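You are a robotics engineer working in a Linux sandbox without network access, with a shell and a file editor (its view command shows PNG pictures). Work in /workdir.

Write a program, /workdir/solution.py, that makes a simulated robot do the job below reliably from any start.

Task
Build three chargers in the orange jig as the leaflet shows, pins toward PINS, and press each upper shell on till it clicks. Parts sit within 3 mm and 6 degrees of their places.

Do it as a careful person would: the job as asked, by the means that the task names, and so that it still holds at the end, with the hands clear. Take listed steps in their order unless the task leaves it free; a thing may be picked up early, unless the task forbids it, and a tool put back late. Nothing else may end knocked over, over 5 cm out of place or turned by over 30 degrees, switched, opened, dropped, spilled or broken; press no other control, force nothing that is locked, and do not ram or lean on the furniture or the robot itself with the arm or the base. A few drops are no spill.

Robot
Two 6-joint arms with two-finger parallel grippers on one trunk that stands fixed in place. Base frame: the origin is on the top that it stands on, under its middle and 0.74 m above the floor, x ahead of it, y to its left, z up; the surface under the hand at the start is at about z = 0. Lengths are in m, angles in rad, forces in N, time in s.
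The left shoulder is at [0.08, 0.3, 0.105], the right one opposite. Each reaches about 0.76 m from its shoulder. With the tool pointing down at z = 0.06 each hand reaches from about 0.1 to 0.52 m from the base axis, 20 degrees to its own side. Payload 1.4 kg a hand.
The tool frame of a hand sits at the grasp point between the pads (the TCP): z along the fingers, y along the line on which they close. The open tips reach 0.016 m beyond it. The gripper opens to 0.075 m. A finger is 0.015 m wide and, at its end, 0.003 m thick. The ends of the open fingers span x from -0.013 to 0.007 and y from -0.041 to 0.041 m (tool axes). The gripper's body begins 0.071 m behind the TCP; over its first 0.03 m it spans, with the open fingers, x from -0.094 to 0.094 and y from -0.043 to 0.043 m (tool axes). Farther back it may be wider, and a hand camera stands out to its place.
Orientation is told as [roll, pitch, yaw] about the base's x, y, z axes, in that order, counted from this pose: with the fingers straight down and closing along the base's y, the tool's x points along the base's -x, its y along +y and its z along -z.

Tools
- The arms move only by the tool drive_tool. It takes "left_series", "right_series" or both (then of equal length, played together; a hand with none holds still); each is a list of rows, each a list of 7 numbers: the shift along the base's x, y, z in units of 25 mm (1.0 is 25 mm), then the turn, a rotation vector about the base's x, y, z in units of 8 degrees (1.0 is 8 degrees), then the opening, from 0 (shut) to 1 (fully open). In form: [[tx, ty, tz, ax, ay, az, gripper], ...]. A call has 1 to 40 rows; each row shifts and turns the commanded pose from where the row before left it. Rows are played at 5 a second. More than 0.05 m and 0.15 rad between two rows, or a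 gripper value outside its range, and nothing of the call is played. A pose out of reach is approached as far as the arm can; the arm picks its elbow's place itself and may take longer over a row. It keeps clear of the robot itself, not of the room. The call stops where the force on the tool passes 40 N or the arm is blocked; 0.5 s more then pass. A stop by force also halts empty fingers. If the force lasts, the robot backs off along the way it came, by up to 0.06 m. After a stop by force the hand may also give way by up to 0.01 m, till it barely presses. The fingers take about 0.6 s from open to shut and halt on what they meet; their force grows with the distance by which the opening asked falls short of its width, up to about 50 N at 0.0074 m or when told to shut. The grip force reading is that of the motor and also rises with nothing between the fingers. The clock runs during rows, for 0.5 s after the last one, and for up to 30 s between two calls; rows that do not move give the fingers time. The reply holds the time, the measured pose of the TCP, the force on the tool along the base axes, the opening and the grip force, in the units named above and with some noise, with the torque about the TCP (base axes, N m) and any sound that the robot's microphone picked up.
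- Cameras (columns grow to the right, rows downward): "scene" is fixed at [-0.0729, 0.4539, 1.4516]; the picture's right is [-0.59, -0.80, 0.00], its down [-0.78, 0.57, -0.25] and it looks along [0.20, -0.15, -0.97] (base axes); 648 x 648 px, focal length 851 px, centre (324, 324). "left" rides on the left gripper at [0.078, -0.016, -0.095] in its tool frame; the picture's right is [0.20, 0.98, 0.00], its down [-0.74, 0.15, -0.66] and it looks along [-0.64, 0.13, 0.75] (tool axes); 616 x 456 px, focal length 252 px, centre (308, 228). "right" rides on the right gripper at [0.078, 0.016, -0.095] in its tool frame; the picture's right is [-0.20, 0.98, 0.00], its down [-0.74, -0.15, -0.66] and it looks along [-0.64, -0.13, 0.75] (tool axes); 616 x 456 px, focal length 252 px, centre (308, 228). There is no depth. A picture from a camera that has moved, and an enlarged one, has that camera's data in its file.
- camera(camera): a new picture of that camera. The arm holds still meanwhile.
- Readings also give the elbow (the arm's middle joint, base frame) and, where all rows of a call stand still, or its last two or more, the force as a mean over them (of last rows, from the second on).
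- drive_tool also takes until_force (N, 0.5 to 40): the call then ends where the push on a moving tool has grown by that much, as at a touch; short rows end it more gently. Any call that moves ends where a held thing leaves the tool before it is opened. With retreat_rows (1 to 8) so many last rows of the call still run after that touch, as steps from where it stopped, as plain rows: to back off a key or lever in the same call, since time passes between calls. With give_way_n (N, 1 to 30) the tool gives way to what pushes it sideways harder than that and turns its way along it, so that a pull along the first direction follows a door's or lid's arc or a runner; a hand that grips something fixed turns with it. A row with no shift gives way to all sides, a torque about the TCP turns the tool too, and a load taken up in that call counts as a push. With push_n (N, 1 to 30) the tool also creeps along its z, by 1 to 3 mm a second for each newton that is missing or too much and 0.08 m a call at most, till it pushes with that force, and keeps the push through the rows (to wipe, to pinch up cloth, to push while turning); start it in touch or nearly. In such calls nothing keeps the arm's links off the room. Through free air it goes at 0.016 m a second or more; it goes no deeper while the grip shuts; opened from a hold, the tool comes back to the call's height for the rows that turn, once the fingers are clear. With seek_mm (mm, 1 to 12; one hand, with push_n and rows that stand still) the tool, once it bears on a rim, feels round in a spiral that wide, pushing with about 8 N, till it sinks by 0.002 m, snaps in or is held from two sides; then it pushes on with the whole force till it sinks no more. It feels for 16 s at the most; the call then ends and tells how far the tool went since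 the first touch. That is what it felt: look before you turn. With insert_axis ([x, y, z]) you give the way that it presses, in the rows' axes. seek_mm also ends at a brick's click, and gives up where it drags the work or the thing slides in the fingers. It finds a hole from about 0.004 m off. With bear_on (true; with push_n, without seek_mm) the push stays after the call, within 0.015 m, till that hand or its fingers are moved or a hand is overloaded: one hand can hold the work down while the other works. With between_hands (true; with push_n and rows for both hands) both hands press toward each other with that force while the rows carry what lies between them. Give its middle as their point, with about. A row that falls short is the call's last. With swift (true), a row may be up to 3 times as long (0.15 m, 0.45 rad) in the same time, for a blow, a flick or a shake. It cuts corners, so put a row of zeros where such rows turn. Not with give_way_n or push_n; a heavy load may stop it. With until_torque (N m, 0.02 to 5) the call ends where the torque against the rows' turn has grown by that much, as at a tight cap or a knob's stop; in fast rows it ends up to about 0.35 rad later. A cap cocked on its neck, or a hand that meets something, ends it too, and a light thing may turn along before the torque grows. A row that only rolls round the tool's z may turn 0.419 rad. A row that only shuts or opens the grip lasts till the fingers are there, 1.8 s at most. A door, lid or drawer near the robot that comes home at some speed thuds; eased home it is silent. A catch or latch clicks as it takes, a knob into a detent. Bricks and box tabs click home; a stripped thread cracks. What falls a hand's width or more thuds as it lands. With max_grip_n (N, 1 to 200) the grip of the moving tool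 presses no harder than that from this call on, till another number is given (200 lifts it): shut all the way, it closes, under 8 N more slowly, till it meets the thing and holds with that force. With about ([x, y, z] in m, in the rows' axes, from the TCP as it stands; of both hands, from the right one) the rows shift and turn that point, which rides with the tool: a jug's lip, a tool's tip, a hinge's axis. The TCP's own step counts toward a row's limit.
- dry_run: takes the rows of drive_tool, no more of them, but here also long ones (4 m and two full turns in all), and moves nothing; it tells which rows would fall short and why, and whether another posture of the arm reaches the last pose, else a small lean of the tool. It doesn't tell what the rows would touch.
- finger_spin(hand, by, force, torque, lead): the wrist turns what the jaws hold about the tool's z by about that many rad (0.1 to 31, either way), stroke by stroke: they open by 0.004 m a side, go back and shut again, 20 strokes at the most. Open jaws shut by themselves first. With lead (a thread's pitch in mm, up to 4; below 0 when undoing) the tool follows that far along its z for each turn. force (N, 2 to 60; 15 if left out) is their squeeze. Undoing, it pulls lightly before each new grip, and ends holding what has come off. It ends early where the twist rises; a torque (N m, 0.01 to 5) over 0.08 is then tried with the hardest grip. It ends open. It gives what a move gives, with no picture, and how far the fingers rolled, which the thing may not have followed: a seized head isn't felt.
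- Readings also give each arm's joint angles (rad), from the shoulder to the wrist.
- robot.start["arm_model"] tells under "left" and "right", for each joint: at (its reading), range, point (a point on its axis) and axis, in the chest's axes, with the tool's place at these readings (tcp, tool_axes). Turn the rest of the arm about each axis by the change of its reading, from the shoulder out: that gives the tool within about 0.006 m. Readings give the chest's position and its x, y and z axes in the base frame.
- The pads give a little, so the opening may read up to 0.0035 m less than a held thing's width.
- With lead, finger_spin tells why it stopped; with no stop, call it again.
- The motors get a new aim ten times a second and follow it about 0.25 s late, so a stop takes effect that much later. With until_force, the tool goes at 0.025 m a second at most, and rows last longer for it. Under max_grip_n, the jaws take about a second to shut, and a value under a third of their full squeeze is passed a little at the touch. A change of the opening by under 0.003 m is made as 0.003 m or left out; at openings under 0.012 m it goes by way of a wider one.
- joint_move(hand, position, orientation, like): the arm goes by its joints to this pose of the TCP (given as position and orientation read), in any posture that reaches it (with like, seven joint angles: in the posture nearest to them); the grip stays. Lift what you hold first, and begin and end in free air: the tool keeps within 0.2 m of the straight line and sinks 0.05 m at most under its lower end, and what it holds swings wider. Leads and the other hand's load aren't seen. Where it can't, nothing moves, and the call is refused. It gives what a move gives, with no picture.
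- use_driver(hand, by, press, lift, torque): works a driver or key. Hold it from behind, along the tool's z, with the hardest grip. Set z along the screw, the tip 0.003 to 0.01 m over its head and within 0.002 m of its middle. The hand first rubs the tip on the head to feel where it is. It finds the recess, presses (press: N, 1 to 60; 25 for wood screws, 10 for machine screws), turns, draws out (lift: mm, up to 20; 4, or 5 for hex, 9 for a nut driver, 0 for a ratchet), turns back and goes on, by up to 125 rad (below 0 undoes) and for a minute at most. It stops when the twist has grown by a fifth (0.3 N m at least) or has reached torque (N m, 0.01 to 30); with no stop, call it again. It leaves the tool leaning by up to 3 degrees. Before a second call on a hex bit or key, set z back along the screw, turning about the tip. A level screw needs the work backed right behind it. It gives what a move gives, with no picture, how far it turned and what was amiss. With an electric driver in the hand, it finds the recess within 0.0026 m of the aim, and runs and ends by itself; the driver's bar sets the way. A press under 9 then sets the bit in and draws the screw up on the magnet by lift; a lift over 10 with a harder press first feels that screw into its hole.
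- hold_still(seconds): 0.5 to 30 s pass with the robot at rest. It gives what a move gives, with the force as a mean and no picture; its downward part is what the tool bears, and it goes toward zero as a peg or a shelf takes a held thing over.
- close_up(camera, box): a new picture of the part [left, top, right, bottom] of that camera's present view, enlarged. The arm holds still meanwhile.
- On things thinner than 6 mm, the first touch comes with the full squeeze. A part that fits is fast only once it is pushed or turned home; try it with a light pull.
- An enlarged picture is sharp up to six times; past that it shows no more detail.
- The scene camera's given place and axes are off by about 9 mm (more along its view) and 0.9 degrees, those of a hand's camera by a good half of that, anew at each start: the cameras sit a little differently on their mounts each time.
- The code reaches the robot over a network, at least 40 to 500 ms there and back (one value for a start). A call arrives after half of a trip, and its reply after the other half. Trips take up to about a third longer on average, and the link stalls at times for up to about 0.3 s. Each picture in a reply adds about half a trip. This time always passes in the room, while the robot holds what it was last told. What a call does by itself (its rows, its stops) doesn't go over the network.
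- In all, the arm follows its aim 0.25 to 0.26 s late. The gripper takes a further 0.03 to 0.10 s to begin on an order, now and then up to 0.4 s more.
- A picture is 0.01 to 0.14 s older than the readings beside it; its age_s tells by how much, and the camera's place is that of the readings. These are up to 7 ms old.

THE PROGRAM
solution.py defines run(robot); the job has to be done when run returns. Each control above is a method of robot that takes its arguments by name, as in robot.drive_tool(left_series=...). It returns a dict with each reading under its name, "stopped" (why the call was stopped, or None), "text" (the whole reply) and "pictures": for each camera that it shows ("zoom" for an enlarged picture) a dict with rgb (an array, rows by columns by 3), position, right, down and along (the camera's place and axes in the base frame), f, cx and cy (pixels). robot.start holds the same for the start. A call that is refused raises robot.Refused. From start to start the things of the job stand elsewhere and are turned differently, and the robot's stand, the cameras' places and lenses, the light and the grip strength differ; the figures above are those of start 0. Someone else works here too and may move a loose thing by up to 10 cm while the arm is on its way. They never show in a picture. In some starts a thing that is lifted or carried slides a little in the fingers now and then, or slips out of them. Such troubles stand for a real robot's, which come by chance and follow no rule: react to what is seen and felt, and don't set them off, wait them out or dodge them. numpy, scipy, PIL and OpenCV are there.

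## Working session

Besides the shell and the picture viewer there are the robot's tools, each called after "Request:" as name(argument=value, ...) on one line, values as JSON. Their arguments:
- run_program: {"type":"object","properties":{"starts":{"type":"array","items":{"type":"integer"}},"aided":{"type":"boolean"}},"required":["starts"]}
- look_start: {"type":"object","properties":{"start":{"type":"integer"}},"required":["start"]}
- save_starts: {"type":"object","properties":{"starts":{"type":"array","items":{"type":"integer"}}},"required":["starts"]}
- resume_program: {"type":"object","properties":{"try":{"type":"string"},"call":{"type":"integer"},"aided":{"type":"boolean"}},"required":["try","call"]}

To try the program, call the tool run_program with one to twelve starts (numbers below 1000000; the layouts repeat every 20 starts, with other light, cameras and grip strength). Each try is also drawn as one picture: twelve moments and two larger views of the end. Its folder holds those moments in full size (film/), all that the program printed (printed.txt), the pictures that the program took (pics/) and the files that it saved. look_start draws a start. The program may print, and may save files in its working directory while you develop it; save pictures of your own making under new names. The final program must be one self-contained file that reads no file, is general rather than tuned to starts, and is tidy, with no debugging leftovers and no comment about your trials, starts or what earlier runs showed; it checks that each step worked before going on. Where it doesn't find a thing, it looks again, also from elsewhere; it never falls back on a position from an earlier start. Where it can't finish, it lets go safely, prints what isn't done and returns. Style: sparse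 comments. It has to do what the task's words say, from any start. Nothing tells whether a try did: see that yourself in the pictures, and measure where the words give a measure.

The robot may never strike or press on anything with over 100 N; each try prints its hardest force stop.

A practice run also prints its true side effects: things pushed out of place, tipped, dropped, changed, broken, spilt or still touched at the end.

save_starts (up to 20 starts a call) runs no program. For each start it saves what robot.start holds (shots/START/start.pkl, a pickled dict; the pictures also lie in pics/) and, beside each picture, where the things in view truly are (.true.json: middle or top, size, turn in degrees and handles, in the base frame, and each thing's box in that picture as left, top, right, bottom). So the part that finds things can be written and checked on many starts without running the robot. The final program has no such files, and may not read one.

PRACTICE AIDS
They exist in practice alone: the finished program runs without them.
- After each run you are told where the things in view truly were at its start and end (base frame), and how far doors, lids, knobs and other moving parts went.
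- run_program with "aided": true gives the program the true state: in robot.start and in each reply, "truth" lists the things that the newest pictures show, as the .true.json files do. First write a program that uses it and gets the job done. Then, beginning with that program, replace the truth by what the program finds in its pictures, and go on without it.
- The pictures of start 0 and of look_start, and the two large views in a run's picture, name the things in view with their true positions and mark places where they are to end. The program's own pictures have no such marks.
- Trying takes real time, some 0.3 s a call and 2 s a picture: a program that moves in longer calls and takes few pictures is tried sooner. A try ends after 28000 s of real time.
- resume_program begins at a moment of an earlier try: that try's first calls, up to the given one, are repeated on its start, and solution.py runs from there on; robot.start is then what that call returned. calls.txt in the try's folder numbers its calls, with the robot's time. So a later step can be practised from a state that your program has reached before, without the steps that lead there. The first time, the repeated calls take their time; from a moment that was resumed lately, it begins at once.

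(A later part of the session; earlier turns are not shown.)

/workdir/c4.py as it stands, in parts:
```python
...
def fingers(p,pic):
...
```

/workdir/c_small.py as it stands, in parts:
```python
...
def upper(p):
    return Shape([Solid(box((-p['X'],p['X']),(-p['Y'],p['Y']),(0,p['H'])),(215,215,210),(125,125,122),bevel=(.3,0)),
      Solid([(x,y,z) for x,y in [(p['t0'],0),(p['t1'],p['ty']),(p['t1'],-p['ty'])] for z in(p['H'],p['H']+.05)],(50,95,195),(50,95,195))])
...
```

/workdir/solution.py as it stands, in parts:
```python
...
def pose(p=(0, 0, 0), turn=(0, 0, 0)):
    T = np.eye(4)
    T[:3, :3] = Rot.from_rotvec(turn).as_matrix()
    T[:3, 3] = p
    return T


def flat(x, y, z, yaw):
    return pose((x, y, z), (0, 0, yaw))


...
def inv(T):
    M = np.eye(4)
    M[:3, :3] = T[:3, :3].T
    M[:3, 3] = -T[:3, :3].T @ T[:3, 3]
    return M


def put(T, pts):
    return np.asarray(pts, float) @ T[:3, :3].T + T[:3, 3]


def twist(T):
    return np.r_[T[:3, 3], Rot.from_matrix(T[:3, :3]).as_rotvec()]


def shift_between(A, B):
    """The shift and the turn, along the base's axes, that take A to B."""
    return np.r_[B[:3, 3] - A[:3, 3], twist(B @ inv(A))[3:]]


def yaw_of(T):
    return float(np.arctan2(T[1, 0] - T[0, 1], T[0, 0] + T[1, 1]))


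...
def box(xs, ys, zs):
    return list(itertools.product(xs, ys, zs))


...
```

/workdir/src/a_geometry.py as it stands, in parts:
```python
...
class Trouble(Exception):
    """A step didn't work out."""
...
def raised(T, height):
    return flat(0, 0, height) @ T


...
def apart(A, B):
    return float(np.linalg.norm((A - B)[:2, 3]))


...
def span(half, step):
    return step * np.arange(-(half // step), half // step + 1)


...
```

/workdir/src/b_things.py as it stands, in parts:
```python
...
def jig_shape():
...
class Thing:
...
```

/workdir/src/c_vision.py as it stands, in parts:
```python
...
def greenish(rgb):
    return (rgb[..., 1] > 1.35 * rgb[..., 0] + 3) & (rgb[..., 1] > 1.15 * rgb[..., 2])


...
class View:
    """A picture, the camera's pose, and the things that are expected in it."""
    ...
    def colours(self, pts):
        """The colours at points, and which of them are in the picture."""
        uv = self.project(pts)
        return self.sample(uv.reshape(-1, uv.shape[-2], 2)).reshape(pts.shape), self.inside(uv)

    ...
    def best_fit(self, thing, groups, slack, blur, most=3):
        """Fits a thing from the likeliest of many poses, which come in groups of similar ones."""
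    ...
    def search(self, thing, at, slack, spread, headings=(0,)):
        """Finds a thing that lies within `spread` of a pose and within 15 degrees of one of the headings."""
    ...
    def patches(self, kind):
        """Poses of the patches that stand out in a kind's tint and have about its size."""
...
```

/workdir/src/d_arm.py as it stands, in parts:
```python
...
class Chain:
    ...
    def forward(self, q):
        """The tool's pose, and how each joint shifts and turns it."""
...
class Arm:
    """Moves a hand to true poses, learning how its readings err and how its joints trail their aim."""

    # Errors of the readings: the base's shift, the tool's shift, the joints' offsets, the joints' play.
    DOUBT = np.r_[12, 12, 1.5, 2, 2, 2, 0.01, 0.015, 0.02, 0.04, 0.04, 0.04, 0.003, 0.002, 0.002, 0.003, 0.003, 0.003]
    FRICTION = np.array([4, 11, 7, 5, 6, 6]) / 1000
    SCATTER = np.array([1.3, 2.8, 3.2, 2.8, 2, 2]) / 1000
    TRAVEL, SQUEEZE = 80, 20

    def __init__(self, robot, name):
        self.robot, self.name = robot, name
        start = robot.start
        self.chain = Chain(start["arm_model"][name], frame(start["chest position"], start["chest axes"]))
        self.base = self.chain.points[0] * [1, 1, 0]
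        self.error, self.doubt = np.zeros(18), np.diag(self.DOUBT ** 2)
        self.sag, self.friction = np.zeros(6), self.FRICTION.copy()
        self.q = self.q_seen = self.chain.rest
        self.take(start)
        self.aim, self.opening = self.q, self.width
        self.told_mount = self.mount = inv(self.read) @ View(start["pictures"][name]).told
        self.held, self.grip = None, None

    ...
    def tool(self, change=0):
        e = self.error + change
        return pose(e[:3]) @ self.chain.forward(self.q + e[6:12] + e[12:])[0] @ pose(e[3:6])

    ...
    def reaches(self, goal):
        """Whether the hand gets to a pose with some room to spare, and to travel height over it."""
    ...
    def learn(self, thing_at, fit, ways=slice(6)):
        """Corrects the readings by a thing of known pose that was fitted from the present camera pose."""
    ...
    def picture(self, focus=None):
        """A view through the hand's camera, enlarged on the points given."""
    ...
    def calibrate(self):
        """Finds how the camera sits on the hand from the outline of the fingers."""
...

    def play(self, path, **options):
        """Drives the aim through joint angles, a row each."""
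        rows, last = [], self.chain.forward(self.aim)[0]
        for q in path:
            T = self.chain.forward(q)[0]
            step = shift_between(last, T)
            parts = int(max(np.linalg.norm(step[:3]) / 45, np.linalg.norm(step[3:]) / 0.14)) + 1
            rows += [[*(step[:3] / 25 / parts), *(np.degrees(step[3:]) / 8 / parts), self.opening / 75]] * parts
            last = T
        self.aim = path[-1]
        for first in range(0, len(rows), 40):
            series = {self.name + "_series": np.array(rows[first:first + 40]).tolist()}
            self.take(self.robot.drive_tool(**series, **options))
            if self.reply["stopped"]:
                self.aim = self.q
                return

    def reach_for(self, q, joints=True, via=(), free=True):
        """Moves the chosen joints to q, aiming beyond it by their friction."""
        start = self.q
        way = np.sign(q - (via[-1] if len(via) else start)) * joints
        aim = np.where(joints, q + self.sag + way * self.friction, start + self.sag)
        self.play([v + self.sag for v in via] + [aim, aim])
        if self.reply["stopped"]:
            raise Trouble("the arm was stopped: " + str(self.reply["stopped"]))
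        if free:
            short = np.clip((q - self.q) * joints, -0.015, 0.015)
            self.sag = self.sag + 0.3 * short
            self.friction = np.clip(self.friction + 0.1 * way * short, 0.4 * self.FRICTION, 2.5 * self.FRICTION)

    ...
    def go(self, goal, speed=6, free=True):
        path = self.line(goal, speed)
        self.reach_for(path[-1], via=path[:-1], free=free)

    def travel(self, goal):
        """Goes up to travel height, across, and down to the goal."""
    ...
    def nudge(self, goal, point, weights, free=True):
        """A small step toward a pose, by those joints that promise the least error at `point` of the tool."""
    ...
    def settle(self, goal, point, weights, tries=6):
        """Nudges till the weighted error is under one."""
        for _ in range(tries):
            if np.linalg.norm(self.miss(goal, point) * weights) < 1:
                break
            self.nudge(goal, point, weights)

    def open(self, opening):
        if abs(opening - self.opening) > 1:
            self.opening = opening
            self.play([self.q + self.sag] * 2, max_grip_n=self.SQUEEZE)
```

```bash
cd /workdir && python - <<'E'
import re
s=open('src/d_arm.py').read()
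s=s.replace('''    def play(self, path, **options):
        """Drives the aim through joint angles, a row each."""''','''    def play(self, path, opening=None, **options):
        """Drives the aim through joint angles, a row each, and then sets the fingers."""''')
s=s.replace('''        self.aim = path[-1]
''','''        self.aim, self.opening = path[-1], self.opening if opening is None else opening
        rows.append([0] * 6 + [self.opening / 75])
''')
s=s.replace("+ [aim, aim])","+ [aim])")
s=s.replace('''            self.opening = opening
            self.play([self.q + self.sag] * 2, max_grip_n=self.SQUEEZE)''','''            self.play([self.q + self.sag], opening, max_grip_n=self.SQUEEZE)''')
s=s.replace("2, 2, 2, 0.01, 0.015,","2, 2, 2, 0.025, 0.015,")
s=s.replace("self.aim, self.opening = self.q, self.width","self.aim, self.opening = self.q, min(self.width, 75)")
s=s.replace("self.told_mount = self.mount =","self.mount =")
open('src/d_arm.py','w').write(s)
E
cat > src/e_job.py <<'E'
# ---------------------------------------------------------------- the job

RESTING = (8, 8, 2.5, 0.012, 0.012, 0.1)
ASTRAY = (8, 8, 4, 0.05, 0.05, 0.1)
ALL_ROUND = np.arange(12) * np.pi / 6


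def hold(kind, turn, lean):
    """The tool's pose in the frame of a part that it grips."""
    tips = flat(*kind.tips, turn) @ pose((0, 0, 5 * abs(np.sin(lean))), (0, -lean, 0))
    return tips @ flat(0, 0, FINGERTIP) @ FINGERS_DOWN


def level(T, height):
    return flat(T[0, 3], T[1, 3], height, yaw_of(T))


def corners(thing):
    return put(thing.at, thing.shape.pts)


def jig_guesses(view):
    """Where a jig-sized patch of orange shows, likeliest first."""
    x, y = np.meshgrid(np.arange(0, 640, 4.0), np.arange(-700, 700, 4.0), indexing="ij")
    rgb, seen = view.colours(np.dstack([x, y, np.full_like(x, JIG_TOP)]))
    orange = (rgb[..., 0] > 1.4 * rgb[..., 1]) & (rgb[..., 0] > 1.6 * rgb[..., 2]) & (rgb[..., 0] > 40)
    votes = (seen * (1.0 * orange - greenish(rgb))).astype(np.float32)
    u, v = np.meshgrid(span(144, 4), span(144, 4), indexing="ij")
    yaws = span(np.pi / 2, 0.035)
    sums = np.array([cv2.filter2D(votes, -1, ((np.abs(u * np.cos(a) + v * np.sin(a)) < 76)
                                              & (np.abs(v * np.cos(a) - u * np.sin(a)) < 118)).astype(np.float32))
                     for a in yaws])
    sums[:, (x < 150) | (x > 480)] = 0
    for _ in range(2):
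        k, i, j = np.unravel_index(sums.argmax(), sums.shape)
        if sums[k, i, j] > 600:
            yield flat(x[i, j], y[i, j], JIG_TOP, yaws[k])
        sums[:, np.hypot(x - x[i, j], y - y[i, j]) < 250] = 0


class Station:
    def __init__(self, robot):
        self.robot = robot
        self.arms = [Arm(robot, "left"), Arm(robot, "right")]
        self.jig = None
        self.loose, self.views = [], []
        self.bays = [{} for _ in BAYS]
        self.closed = set()
        self.active = None

    # -- looking

    def lookout(self, arm, x, y, back=60):
        """A pose from which the hand's camera overlooks a place."""
        bearing = arm.bearing(flat(x, y, 0))
        radius = np.clip(np.hypot(x - arm.base[0], y - arm.base[1]) - back, 185, 360)
        return flat(*arm.base, bearing) @ flat(radius, 0, 135) @ FINGERS_DOWN

    def nearest(self, at):
        return min(self.arms, key=lambda arm: apart(pose(arm.base), at))

    def park(self, arm):
        arm.travel(self.lookout(arm, arm.base[0] + 100, 1.4 * arm.base[1]))

    def use(self, arm):
        if self.active not in (None, arm):
            self.park(self.active)
        self.active = arm
        return arm

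    def look(self, arm, focus=None):
        view = arm.picture(focus)
        view.things += [self.jig] * (self.jig is not None) + self.loose + [p for b in self.bays for p in b.values()]
        self.refresh(arm, view)
        return view

    def refresh(self, arm, view):
        view.things[0].at, view.camera = arm.tool(), arm.tool() @ arm.mount
        if arm.held:
            arm.held.at = arm.tool() @ arm.grip

    def overlook(self, x, y):
        arm = self.use(self.nearest(flat(x, y, 0)))
        arm.travel(self.lookout(arm, x, y))
        return self.look(arm)

    def first_sight(self, arm, jig, turns):
        """Fits the jig from a hand whose readings are not corrected yet."""
        self.use(arm).travel(self.lookout(arm, *jig.at[:2, 3], back=20))
        view = self.look(arm)
        steps = span(0.15, 0.015)
        swings = np.array([view.camera @ pose(turn=s) @ inv(view.camera) for s in box(steps, steps, [0])])
        ray = (jig.at - view.camera)[:3, 3]
        fits = []
        for turn in turns:
            groups = [np.concatenate([swings @ pose(far * ray) @ jig.at @ flat(0, 0, 0, turn + yaw)
                                      for yaw in span(0.11, 0.035)]) for far in (-0.06, 0, 0.06)]
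            fits.append(view.best_fit(jig, groups, (20, 20, 20, 0.1, 0.1, 0.1), blur=3))
        best = int(np.argmax([fit.evidence for fit in fits]))
        if fits[best].share < 0.6 or fits[best].count < 60:
            return False
        jig.at = jig.at @ flat(0, 0, 0, turns[best])
        arm.learn(jig.at, fits[best])
        return True

    def find_jig(self):
        views = itertools.chain([View(self.robot.camera(camera="scene")["pictures"]["scene"])],
                                (self.overlook(300, y) for y in (150, -150, 350, -350, 0)))
        for view in views:
            for at in jig_guesses(view):
                jig, near = Thing(jig_shape(), at), self.nearest(at)
                if self.first_sight(near, jig, (0, np.pi)):
                    self.jig = jig
                    self.first_sight(self.arms[near is self.arms[0]], jig, (0,))
                    return
        raise Trouble("the jig wasn't found")

    def floor_under(self, view, at, kind):
        x, y = kind.shape.size[:2] / 2 + 8
        around = [(u * x, v * y, 0) for u, v, _ in box(span(1, 0.25), span(1, 0.25), [0]) if max(abs(u), abs(v)) == 1]
        rgb, seen = view.colours(put(at, around))
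        return 0 if (greenish(rgb) & seen).sum() > 0.6 * seen.sum() else TRAY_FLOOR

    def spot_parts(self, view, kind):
        """The parts of a kind that a view shows and that aren't known yet."""
        found = []
        known = self.loose + [p for bay in self.bays for p in bay.values()]
        for at in view.patches(kind):
            if apart(at, self.jig.at) > 560 or any(apart(at, p.at) < 15 for p in known if p.kind is kind):
                continue
            part = Thing(kind.shape, at, kind)
            fit = view.search(part, at, RESTING, 10, ALL_ROUND)
            if fit.share > 0.72 and fit.count >= 10:
                part.at = fit.at
                found.append((fit.evidence, part))
        for _, part in sorted(found, key=lambda entry: -entry[0]):
            if all(apart(part.at, other.at) > 20 for other in self.loose):
                part.at = level(part.at, self.floor_under(view, part.at, kind))
                self.loose.append(part)

    def stock(self, kind, count, near=None):
        """The loose parts of a kind; looks about while fewer than `count` are known."""
        places = [put(self.jig.at, (x, side * y, 0))[:2] for y in (300, 200, 420, 0) for side in (1, -1)[:1 + (y > 0)]
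                  for x in (-50, 90)]
        if near is not None:
            places = [near[:2, 3]] + sorted(places, key=lambda p: np.linalg.norm(p - near[:2, 3]))
        fresh = places if near is not None else places[len(self.views):]
        for view in itertools.chain(self.views[:] if near is None else [], (self.overlook(*p) for p in fresh)):
            if near is None and view not in self.views:
                self.views.append(view)
            self.spot_parts(view, kind)
            if sum(p.kind is kind for p in self.loose) >= count:
                break
        return [p for p in self.loose if p.kind is kind]

    def sight_jig(self, arm, view):
        fit = view.fit(self.jig, self.jig.at, (4, 4, 4, 0.015, 0.015, 0.015), (10, 5, 2))
        if fit.share < 0.7:
            fit = max(fit, view.search(self.jig, self.jig.at, (5, 5, 5, 0.02, 0.02, 0.02), 12), key=lambda f: f.share)
        if fit.share < 0.45:
            raise Trouble("the jig isn't where it was")
        arm.learn(self.jig.at, fit)
        self.refresh(arm, view)

    def sight_held(self, arm, view):
        part = arm.held
        slack = (2, 0.5, 2, 0.012, 0.03, 0.012)
        fit = view.fit(part, part.at, slack)
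        if fit.share < 0.7:
            about = pose(part.kind.tips)
            shifts = [pose(s) @ about for s in box(span(12, 1.5), [0], span(7, 1.5))]
            groups = [np.array([part.at @ s @ pose(turn=(0, tilt, 0)) @ inv(about) for s in shifts])
                      for tilt in span(0.5, 0.08)]
            fit = max(fit, view.best_fit(part, groups, slack, blur=3), key=lambda f: f.share)
        if fit.share < 0.45:
            raise Trouble(f"the {part.kind.name} doesn't show in the fingers")
        part.at, arm.grip = fit.at, inv(arm.tool()) @ fit.at

    def sight_bay(self, arm, bay, part):
        """Looks at a bay and at the part that the hand holds or has let go there."""
        centre = self.jig.at @ flat(0, BAYS[bay], 0)
        view = self.look(arm, np.vstack([put(centre, box((-62, 62), (-30, 30), (0, 16))), corners(part)]))
        self.sight_jig(arm, view)
        if arm.held:
            self.sight_held(arm, view)
        return view

    # -- planning

    def seat(self, kind, bay):
        return self.jig.at @ flat(0, BAYS[bay], 0) @ pose(kind.seat)

    def ways(self, kind, at, leans):
        """The arms and holds with which a part at a pose can be reached, the most upright first."""
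        for lean, turn in itertools.product(leans, (0, np.pi)):
            for arm in sorted(self.arms, key=lambda a: apart(pose(a.base), at)):
                if apart(pose(arm.base), at) < 540 + 250 * lean and arm.reaches(at @ hold(kind, turn, lean)):
                    yield arm, hold(kind, turn, lean), lean

    def direct(self, kind, at, goal):
        return next((way for way in self.ways(kind, at, (0, 0.17)) if way[0].reaches(goal @ way[1])), None)

    def next_move(self, kind, parts, bays):
        plans = [[self.direct(kind, part.at, self.seat(kind, bay)) for bay in bays] for part in parts]
        cost = np.array([[(1000 * plan[2] if plan else 2000) + (apart(part.at, self.seat(kind, bay)) / 100) ** 2
                          for plan, bay in zip(row, bays)] for row, part in zip(plans, parts)])
        i, j = min(zip(*linear_sum_assignment(cost)), key=lambda pair: cost[pair])
        return parts[i], bays[j], plans[i][j]

    def stopover(self, part, goal):
        """An arm, a hold and a bare place on the table from which the part can then be taken to its goal."""
        kind = part.kind
        ways = list(self.ways(kind, part.at, (0, 0.17, 0.3, 0.42)))
        length, breadth = kind.shape.size[:2] / 2
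        room = box(np.linspace(-length - 12, max(length, 25) + 12, 14), np.linspace(-breadth - 18, breadth + 18, 9), [0])
        for x, y in ((170, 0), (170, 130), (170, -130), (430, 0), (430, 150), (430, -150)):
            view = self.overlook(x, y)
            spots = [flat(x + u, y + v, 0, yaw) for u, v, yaw in box(span(40, 20), span(80, 20), span(1.6, 0.4))]
            spots = sorted((s for s in spots if np.hypot(*s[:2, 3]) > 155), key=lambda s: abs(yaw_of(s)) + apart(s, flat(x, y, 0)) / 100)
            for spot in spots:
                rgb, seen = view.colours(put(spot, room))
                if (greenish(rgb) & seen).all() and self.direct(kind, spot, goal):
                    for arm, grip, _ in ways:
                        if arm.reaches(spot @ grip):
                            return arm, grip, spot
        raise Trouble(f"no way was found to bring the {kind.name} within reach")

    # -- handling

    def sight_loose(self, arm, part):
        view = self.look(arm, put(part.at, box((-15, 15), (-15, 15), [0])[:, None] + part.shape.pts).reshape(-1, 3)
                         if False else np.vstack([corners(part) + d for d in box((-15, 15), (-15, 15), [0])]))
        fit = view.search(part, part.at, RESTING, 14, (0, np.pi))
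        if fit.share < 0.6:
            self.loose.remove(part)
            raise Trouble(f"the {part.kind.name} isn't where it was")
        arm.learn(level(fit.at, part.at[2, 3]), fit, slice(2, 5))
        part.at = arm.tool() @ arm.mount @ inv(view.camera) @ fit.at

    def pick(self, arm, part, grip):
        kind = part.kind
        self.use(arm).open(kind.width + 16)
        rise = max(kind.shape.size[2], 20) + 12 - kind.tips[2]
        arm.travel(raised(part.at @ grip, rise))
        for _ in range(3):
            self.sight_loose(arm, part)
            miss = arm.miss(raised(part.at @ grip, rise), np.eye(4))
            if np.abs(miss * [1, 1, 1, 50, 50, 80]).max() < 5:
                break
            arm.go(raised(part.at @ grip, rise))
        tips = flat(0, 0, FINGERTIP)
        arm.go(part.at @ grip, 5)
        arm.settle(part.at @ grip, tips, (0.6, 0.6, 1.1, 30, 30, 35), tries=4)
        if abs(arm.miss(part.at @ grip, tips)[2]) > 2.5:
            raise Trouble(f"the fingers didn't get down beside the {kind.name}")
        arm.open(0)
        if not kind.width - 5 < arm.width < kind.width + 2:
            raise Trouble(f"the fingers missed the {kind.name}")
        off = twist(grip @ inv(arm.tool()) @ part.at)
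        arm.held, arm.grip = part, inv(grip) @ pose(off[:3] * [1, 0, 1], off[3:] * [0, 1, 0])

    def release(self, arm):
        part = arm.held
        arm.open(part.kind.width + 7)
        arm.held = None
        arm.go(raised(arm.tool(), 24), 5, free=False)

    def set_down(self, arm, spot):
        part = arm.held
        arm.travel(raised(spot, 12) @ inv(arm.grip))
        self.sight_held(arm, self.look(arm, corners(part)))
        arm.go(raised(spot, -3) @ inv(arm.grip), 3, free=False)
        part.at = level(arm.tool() @ arm.grip, spot[2, 3])
        self.release(arm)

    def insert(self, arm, bay):
        part, kind = arm.held, arm.held.kind
        seat = self.seat(kind, bay)
        goal = lambda height: raised(seat, height) @ inv(arm.grip)
        lever = max(25, kind.shape.size[0] / 2)
        weights = np.array([1, 1, 0.5, 25, 25, lever]) / 0.7
        arm.travel(goal(kind.entry + 14))
        for _ in range(4):
            self.sight_bay(arm, bay, part)
            arm.go(goal(kind.entry + 3), 4)
            for _ in range(4):
                arm.settle(goal(kind.entry + 3), arm.grip, weights)
                self.sight_bay(arm, bay, part)
                if np.linalg.norm(arm.miss(goal(kind.entry + 3), arm.grip) * weights) < 1.3:
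                    break
            arm.nudge(goal(kind.entry - 2), arm.grip, weights, free=False)
            arm.go(goal(-3), 2.5, free=False)
            self.sight_bay(arm, bay, part)
            if self.seated(part, bay, 1.5):
                break
            arm.go(goal(kind.entry + 8), 5, free=False)
        else:
            raise Trouble(f"the {kind.name} won't go into its seat")
        self.release(arm)
        view = self.sight_bay(arm, bay, part)
        part.at = view.fit(part, part.at, (2, 2, 2, 0.03, 0.03, 0.03)).at
        if not self.seated(part, bay, 1.5):
            raise Trouble(f"the {kind.name} isn't seated")
        self.loose.remove(part)
        self.bays[bay][kind], part.at = part, seat

    def seated(self, part, bay, within):
        rim = put(inv(self.seat(part.kind, bay)), corners(part)) - part.shape.pts
        return np.abs(rim[:, 2]).max() < within and np.abs(rim[:, :2]).max() < 2.2

    def fill(self, kind):
        missing = None
        for _ in range(14):
            bays = [k for k, bay in enumerate(self.bays) if kind not in bay]
            if not bays:
                return
            parts = [p for p in self.loose if p.kind is kind]
            if len(parts) < len(bays):
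                parts = self.stock(kind, len(bays), missing)
            if not parts:
                break
            part, bay, plan = self.next_move(kind, parts, bays)
            try:
                if plan:
                    self.pick(plan[0], part, plan[1])
                    self.insert(plan[0], bay)
                else:
                    arm, grip, spot = self.stopover(part, self.seat(kind, bay))
                    self.pick(arm, part, grip)
                    self.set_down(arm, spot)
            except Trouble as trouble:
                print(f"{trouble}; trying again")
                missing = part.at
                raise
        raise Trouble(f"not every {kind.name} is in its place")

    def build(self):
        for arm in self.arms:
            self.park(arm)
        for arm in self.arms:
            self.use(arm).travel(self.lookout(arm, arm.base[0] + 400, arm.base[1]))
            arm.calibrate()
        self.use(None)
        self.find_jig()
        for kind in STEPS:
            self.fill(kind)


def run(robot):
    station = Station(robot)
    try:
        station.build()
    except Trouble as trouble:
        print("Not done:", trouble)
E
cat > dbg.py <<'E'


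# ---- development hooks
import pickle as _pk, time as _time, sys as _sys, traceback as _tb
np.set_printoptions(precision=2, suppress=True, linewidth=200)
_LOG = open("log.txt", "w"); _T0 = _time.time(); _REC = dict(calls=[], fits=[]); _N = [0]
def _log(*a): print(f"{_N[0]:4d} {_time.time()-_T0:6.0f}", *a, file=_LOG, flush=True)
_K = np.array([1, 1, 1, 1e3, 1e3, 1e3])
def _f(v): return " ".join(f"{x:.1f}" if i < 3 else f"{x:.0f}" for i, x in enumerate(np.asarray(v) * _K))
class _Robot:
    def __init__(s, r):
        s.r, s.start, s.Refused = r, r.start, r.Refused
        _REC["start"] = {k: v for k, v in r.start.items()}
    def __getattr__(s, name):
        def call(**kw):
            rep = getattr(s.r, name)(**kw); _N[0] += 1
            rec = dict(rep); rec["pictures"] = {k: {a: b for a, b in p.items() if a != "rgb"} for k, p in rep.get("pictures", {}).items()}
            _REC["calls"].append((name, kw, rec))
            for p in rep.get("pictures", {}).values(): p["n"] = _N[0]
            ex = [l for l in rep["text"].split("\n") if l and not l.startswith(("left_", "right_", "chest", "time_s")) and "joints allow" not in l]
            if ex and name not in ("camera", "close_up"): _log("  TEXT", ex, rep["stopped"])
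            return rep
        return call
def _wrap(cls, name, after=None, before=None):
    f = getattr(cls, name)
    def g(self, *a, **k):
        if before: before(self, *a, **k)
        r = f(self, *a, **k)
        if after: after(self, r, *a, **k)
        return r
    setattr(cls, name, g)
def _name(t): return t.kind.name if t.kind else "jig" if len(t.shape.solids) > 20 else "fingers"
_depth = [0]
def _vinit(s, r, raw, *a, **k): s.n = raw.get("n", 0)
_wrap(View, "__init__", _vinit)
def _rec(s, thing, fit, how):
    _REC["fits"].append(dict(n=s.n, name=_name(thing), at=fit.at, was=thing.at, share=fit.share, count=fit.count, camera=s.camera, how=how,
        things=[(_name(t), t.at) for t in s.things if t is not thing], width=2 * (s.things[0].shape.pts[:, 1].max() - 28) if s.things else 0))
    _log(f"    {how} #{s.n} {_name(thing)} {fit.share:.2f}/{fit.count} at {fit.at[:3,3]} d {_f(twist(inv(thing.at) @ fit.at))}")
def _b(s, *a, **k): _depth[0] += 1
def _a(s, r, thing, *a, **k): _depth[0] -= 1; _rec(s, thing, r, "best")
_wrap(View, "best_fit", _a, _b)
_wrap(View, "fit", lambda s, r, thing, *a, **k: _depth[0] or _rec(s, thing, r, "fit"))
def _rf(s, r, q, joints=True, via=(), free=True):
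    _log(f"   {s.name[0]} move{len(via)} {''.join(str(int(j)) for j in np.ones(6)*joints)} at {s.tool()[:3,3].round(1)} miss {_f(shift_between(s.read, s.chain.forward(q)[0]))} | dq {((q-s.q)*1e3).round()} sag {(s.sag*1e3).round()} F {s.reply[s.name+'_force']} w {s.width:.1f}")
_wrap(Arm, "reach_for", _rf)
_wrap(Arm, "open", lambda s, r, o: _log(f"   {s.name[0]} open {o} -> {s.width:.1f} {s.reply[s.name+'_gripper_force']}"))
_wrap(Arm, "calibrate", lambda s, r: _log("mount", _f(twist(s.mount))))
for _m in ("pick", "insert", "set_down", "release", "stock", "stopover", "find_jig", "press", "recover"):
    if hasattr(Station, _m):
        _wrap(Station, _m, before=lambda s, *a, _m=_m, **k: _log(_m.upper(), *[getattr(x, "name", None) or (_name(x) + str(x.at[:3, 3]) if isinstance(x, Thing) else x if isinstance(x, int) else "") for x in a]))
_wrap(Station, "sight_bay", lambda s, r, arm, bay, part: _log(f"  bay {bay} {part.kind.name} off {_f(twist(inv(s.seat(part.kind, bay)) @ part.at))}" + (f" grip {_f(twist(inv(hold(part.kind, 0, 0)  ) @ inv(arm.grip)))}" if arm.held else "")))
_wrap(Station, "seated", lambda s, r, part, bay, *a: _log(f"  SEATED {r} {_f(twist(inv(s.seat(part.kind, bay)) @ part.at))}"))
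_run = run
_print = print
def print(*a, **k):
    if "file" not in k: _log("PRINT", *a)
    _print(*a, **k)
def run(robot):
    try: _run(_Robot(robot))
    except BaseException: _log(_tb.format_exc()); raise
    finally: _pk.dump(_REC, open("rec.pkl", "wb")); _print(f"real {_time.time()-_T0:.0f} s, cpu {_time.process_time():.0f} s")
E
cat > build.sh <<'E'
#!/bin/bash
cd /workdir; cat src/[a-e]_*.py > lib.py
if [ "$1" = final ]; then cp lib.py solution.py; else cat lib.py dbg.py $1 > solution.py; fi
python -m pyflakes lib.py 2>/dev/null; python -c "import lib"; wc -l lib.py
E
chmod +x build.sh; python - <<'E'
s=open('/workdir/src/e_job.py').read()
s=s.replace('''put(part.at, box((-15, 15), (-15, 15), [0])[:, None] + part.shape.pts).reshape(-1, 3)
                         if False else ''','')
open('/workdir/src/e_job.py','w').write(s)
E
./build.sh
```

```text
1029 lib.py
```

```bash
cd /workdir && ls && cat build.sh && cat src/a_geometry.py src/b_things.py
```

```text
build.sh
c10.py
c2.py
c3.py
c4.py
c5.py
c6.py
c7.py
c8.py
c9.py
c_jig.py
c_jig2.py
c_lo.py
c_small.py
calib.py
dbg.py
dev.py
kin.py
lib.py
mont.py
old
p9.py
pics
probe_lib.py
runs
shots
solution.py
src
start0
tmp
vis.py
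#!/bin/bash
cd /workdir; cat src/[a-e]_*.py > lib.py
if [ "$1" = final ]; then cp lib.py solution.py; else cat lib.py dbg.py $1 > solution.py; fi
python -m pyflakes lib.py 2>/dev/null; python -c "import lib"; wc -l lib.py
"""Builds three chargers in the jig, steering each part by the hand's camera.

Lengths are in mm and poses are 4 x 4 matrices. A part's frame has its origin under its middle and x toward PINS.
"""
import itertools
from dataclasses import dataclass

import cv2
import numpy as np
from scipy.optimize import linear_sum_assignment
from scipy.spatial import ConvexHull
from scipy.spatial.transform import Rotation as Rot


class Trouble(Exception):
    """A step didn't work out."""


# ---------------------------------------------------------------- geometry

def pose(p=(0, 0, 0), turn=(0, 0, 0)):
    T = np.eye(4)
    T[:3, :3] = cv2.Rodrigues(np.array(turn, float))[0]
    T[:3, 3] = p
    return T


def flat(x, y, z, yaw=0):
    return pose((x, y, z), (0, 0, yaw))


def frame(metres, axes):
    return pose(np.array(metres) * 1000, Rot.from_matrix(np.transpose(axes)).as_rotvec())


def inv(T):
    M = np.eye(4)
    M[:3, :3] = T[:3, :3].T
    M[:3, 3] = -T[:3, :3].T @ T[:3, 3]
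    return M


def put(T, pts):
    return np.asarray(pts, float) @ T[:3, :3].T + T[:3, 3]


def twist(T):
    return np.r_[T[:3, 3], Rot.from_matrix(T[:3, :3]).as_rotvec()]


def shift_between(A, B):
    """The shift and the turn, along the base's axes, that take A to B."""
    return np.r_[B[:3, 3] - A[:3, 3], twist(B @ inv(A))[3:]]


def raised(T, height):
    return flat(0, 0, height) @ T


def yaw_of(T):
    return float(np.arctan2(T[1, 0] - T[0, 1], T[0, 0] + T[1, 1]))


def apart(A, B):
    return float(np.linalg.norm((A - B)[:2, 3]))


def unit(v):
    return v / (np.linalg.norm(v, axis=-1, keepdims=True) + 1e-12)


def box(xs, ys, zs):
    return list(itertools.product(xs, ys, zs))


def span(half, step):
    return step * np.arange(-(half // step), half // step + 1)


def slopes(f, size):
    """The derivatives of f at zero, one column for each of its numbers."""
    return np.column_stack([(f(1e-4 * d) - f(-1e-4 * d)) / 2e-4 for d in np.eye(size)])


class Solid:
    """A convex piece with its rough colours; `bevel` is how far its top and bottom edges are broken."""

    def __init__(self, pts, top, side=None, bevel=(0, 0), track=True):
        pts = np.array(pts, float)
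        hull = ConvexHull(pts)
        self.pts = pts[hull.vertices]
        self.planes = hull.equations[np.unique(hull.equations.round(4) + 0.0, axis=0, return_index=True)[1]]
        up = np.clip(self.planes[:, 2:3], 0, 1)
        self.colours = up * np.array(top) + (1 - up) * np.array(side or top)
        on = np.abs(self.pts @ self.planes[:, :3].T + self.planes[:, 3]) < 0.01
        self.edges = []
        for a, b in itertools.combinations(range(len(self.planes)), 2):
            ends = self.pts[on[:, a] & on[:, b]]
            lean = self.planes[a, 2] + self.planes[b, 2]
            if len(ends) == 2 and (lean > 0.9 if track == "top" else track):
                broken = bevel[0] if lean > 0.9 else bevel[1] if lean < -0.9 else 0
                self.edges.append(np.r_[ends[0], ends[1], self.planes[a, :3], self.planes[b, :3], broken])


class Shape:
    def __init__(self, solids):
        self.solids = solids
        self.pts = np.vstack([s.pts for s in solids])
        self.edges = np.array([e for s in solids for e in s.edges])
        self.centre = (self.pts.min(0) + self.pts.max(0)) / 2
        self.size = np.ptp(self.pts, axis=0)
        self.balls = np.array([np.r_[s.pts.mean(0), np.linalg.norm(s.pts - s.pts.mean(0), axis=1).max()]
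                               for s in solids])

    def cast(self, eye, rays):
        """Depth and colour of what each unit ray hits first."""
        depth, colour = np.full(len(rays), np.inf), np.zeros((len(rays), 3))
        to = self.balls[:, :3] - eye
        near = (to ** 2).sum(1) - np.maximum(rays @ to.T, 0) ** 2 < self.balls[:, 3] ** 2
        for k in np.flatnonzero(near.any(0)):
            solid, i = self.solids[k], np.flatnonzero(near[:, k])
            slope = rays[i] @ solid.planes[:, :3].T
            slope[np.abs(slope) < 1e-9] = 1e-9
            t = -(solid.planes[:, :3] @ eye + solid.planes[:, 3]) / slope
            enter = np.where(slope < 0, t, -np.inf)
            first = enter.max(1)
            hit = (first < np.where(slope > 0, t, np.inf).min(1)) & (first > 0) & (first < depth[i])
            depth[i[hit]], colour[i[hit]] = first[hit], solid.colours[enter.argmax(1)[hit]]
        return depth, colour


# ---------------------------------------------------------------- the things

GROUND, DARK, WHITE, GREY = (48, 78, 66), (45, 44, 43), (215, 215, 210), (125, 125, 122)
TRAY_FLOOR, JIG_TOP, BAYS = 4, 12, (78, 0, -78)
FINGERTIP = 16
FINGERS_DOWN = pose(turn=(0, np.pi, 0))


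def ring(u, v, radius):
    return [(u + radius * np.cos(a), v + radius * np.sin(a)) for a in (np.arange(10) + 0.5) * np.pi / 5]


def upright(outline, heights):
    return [(x, y, z) for x, y in outline for z in heights]


def jig_shape():
    solids = [Solid(box((-72, 77.8), (-117.9, 117.9), (-JIG_TOP, 0)), (200, 100, 50), (120, 60, 30), (1, 1))]
    post = [(0, 0), (4, 0), (4, 15.8), (1.6, 15.8), (0, 12.8)]
    for bay, sx, sy in box(BAYS, (-1, 1), (-1, 1)):
        for pts in ([(sx * x, bay + sy * (23.5 + u), z) for u, z in post for x in (40, 60)],
                    [(sx * (56 + u), bay + sy * y, z) for u, z in post for y in (16.5, 23.5)]):
            solids.append(Solid(pts, (40, 40, 42), (25, 25, 27)))
    return Shape(solids)


def lower_shape():
    wall, height = (WHITE, GREY, (0.3, 0.3)), (0, 9.7)
    solids = [Solid(box((-38.5, 38.5), (-20.6, 20.6), (0, 2)), (190, 190, 186), (165, 165, 162), track=False),
              Solid(box((-53, 53), (-20.6, 20.6), (0, 1.9)), (140, 140, 137), track=False)]
    for s in (-1, 1):
        solids += [Solid(box((-55.55, 55.55), (s * 21.2, s * 23.05), height), *wall),
                   Solid(box((s * 53.5, s * 55.55), (-21.2, 21.2), height), *wall),
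                   Solid(box((40.3, 53.5), (s * 16.8, s * 21.2), height), WHITE, GREY, track="top"),
                   Solid(box((-53.5, -40.3), (s * 9.8, s * 21.2), height), WHITE, GREY, track="top"),
                   Solid(box((s * 38.5, s * 40.3), (-21.2, 21.2), (0, 7)), WHITE, (165, 165, 162), track=False)]
    return Shape(solids)


def board_shape():
    blue = (40, 110, 210)
    solids = [Solid(box((-38, 38), (-20, 20), (0, 1.6)), (205, 190, 125), (90, 85, 50)),
              Solid(box((-15.8, 0.4), (-12, 6), (1.6, 14.8)), (110, 110, 55), (90, 88, 40)),
              Solid(box((-15.2, -0.3), (-11.3, 5.3), (14.8, 15.8)), DARK),
              Solid(box((-12.9, -2.6), (-8.35, 2.3), (15.8, 16)), (240, 230, 110)),
              Solid(box((12.6, 18.8), (-4.65, 4.65), (1.6, 4.9)), DARK),
              Solid(box((-10, -3.6), (11.7, 16.2), (1.6, 4.9)), DARK)]
    loose_fit = [(box((-20, 4), (-10.7, 4.7), (1.6, 4)), DARK), (box((-11, 4.5), (-17.5, -14.5), (1.6, 8)), blue),
                 (box((-32.5, -26.5), (-0.5, 2.5), (1.6, 8)), blue),
                 (upright(ring(15, 10, 2.3), (1.6, 11)), (60, 70, 80)),
                 (upright(ring(-31, 10.5, 4.7), (1.6, 15)), (30, 120, 105)),
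                 (upright(ring(27, -3, 4.7), (1.6, 17.6)), (60, 50, 65)),
                 (upright(ring(21, -13, 4.7), (1.6, 17.6)), (60, 50, 65))]
    return Shape(solids + [Solid(pts, colour, track=False) for pts, colour in loose_fit])


def pin_shape():
    solids = [Solid(box((-5.8, 5.8), (-16, 16), (0, 20)), (125, 125, 132), (80, 78, 78), (0.5, 1.2))]
    for s in (-1, 1):
        solids += [Solid(box((-4, 2.07), (s * 7.43, s * 11.54), (20, 20.2)), (130, 95, 30)),
                   Solid([(x, y, z) for y, z in ring(s * 9.5, 12, 1.7) for x in (5.8, 24.5)], (135, 135, 135))]
    return Shape(solids)


def port_shape():
    return Shape([Solid(box((-5.8, 5.8), (-9, 9), (0, 19.9)), (55, 105, 185), (28, 58, 120), (0.5, 1.2)),
                  Solid(box((-8.3, -5.8), (-6.94, 6.94), (7.9, 13.5)), (110, 115, 130), (25, 25, 25))])


def shield_shape():
    legs = [Solid(box((-12, 12), (s * 19, s * 20), (0, 16)), GROUND, track=False) for s in (-1, 1)]
    return Shape([Solid(box((-12, 12), (-20, 20), (16, 17)), (170, 170, 170), GROUND, track="top")] + legs)


def upper_shape():
    arrow = upright([(-43, 0), (-32.3, 8.9), (-32.3, -8.9)], (17, 17.05))
    return Shape([Solid(box((-55.55, 55.55), (-23.05, 23.05), (0, 17)), WHITE, GREY, (0.3, 0)),
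                  Solid(arrow, (50, 95, 195), track="top")])


def finger_shape(opening):
    levels = [(FINGERTIP, (7, -4.8), (0, 2.95)), (-9, (6.5, -26.5), (0.5, 7.4)), (-48, (6.8, -59.4), (3.2, 22.9))]
    solids = [Solid(box((-60, 12), (-opening / 2 - 28, opening / 2 + 28), (-100, -48)), DARK, track=False)]
    for s in (-1, 1):
        cuts = [box(xs, [s * (opening / 2 + y) for y in ys], [z]) for z, xs, ys in levels]
        solids += [Solid(cuts[0] + cuts[1], DARK), Solid(cuts[1] + cuts[2], DARK)]
    return Shape(solids)


@dataclass(eq=False)
class Kind:
    name: str
    shape: Shape
    seat: tuple     # its origin in the lower shell's frame
    entry: float    # how far over its seat it first meets its guides
    tips: tuple     # where the fingertips go
    width: float
    tint: tuple     # weights of red, green and blue in which it stands out


LOWER = Kind("lower shell", lower_shape(), (0, 0, 0), 15.8, (0, 0, 3), 46, (1, 0, 0))
BOARD = Kind("board", board_shape(), (0, 0, 2), 7.7, (-7, -3, 9.5), 18, (1, 0, 0))
PIN = Kind("pin block", pin_shape(), (46.6, 0, 2), 7.7, (-1, 0, 11.5), 32, (1, 0, 0))
PORT = Kind("port block", port_shape(), (-46.6, 0, 2), 7.7, (-1, 0, 10.5), 18, (-0.5, -0.5, 1))
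SHIELD = Kind("heat shield", shield_shape(), (-7.2, 0, 3.6), 6.1, (0, 0, 9), 40, (1, 0, 0))
UPPER = Kind("upper shell", upper_shape(), (0, 0, 9.7), 12.3, (0, 0, 6), 46, (1, 0, 0))
STEPS = (LOWER, BOARD, PIN, PORT, SHIELD, UPPER)


@dataclass(eq=False)
class Thing:
    shape: Shape
    at: np.ndarray
    kind: Kind = None
```

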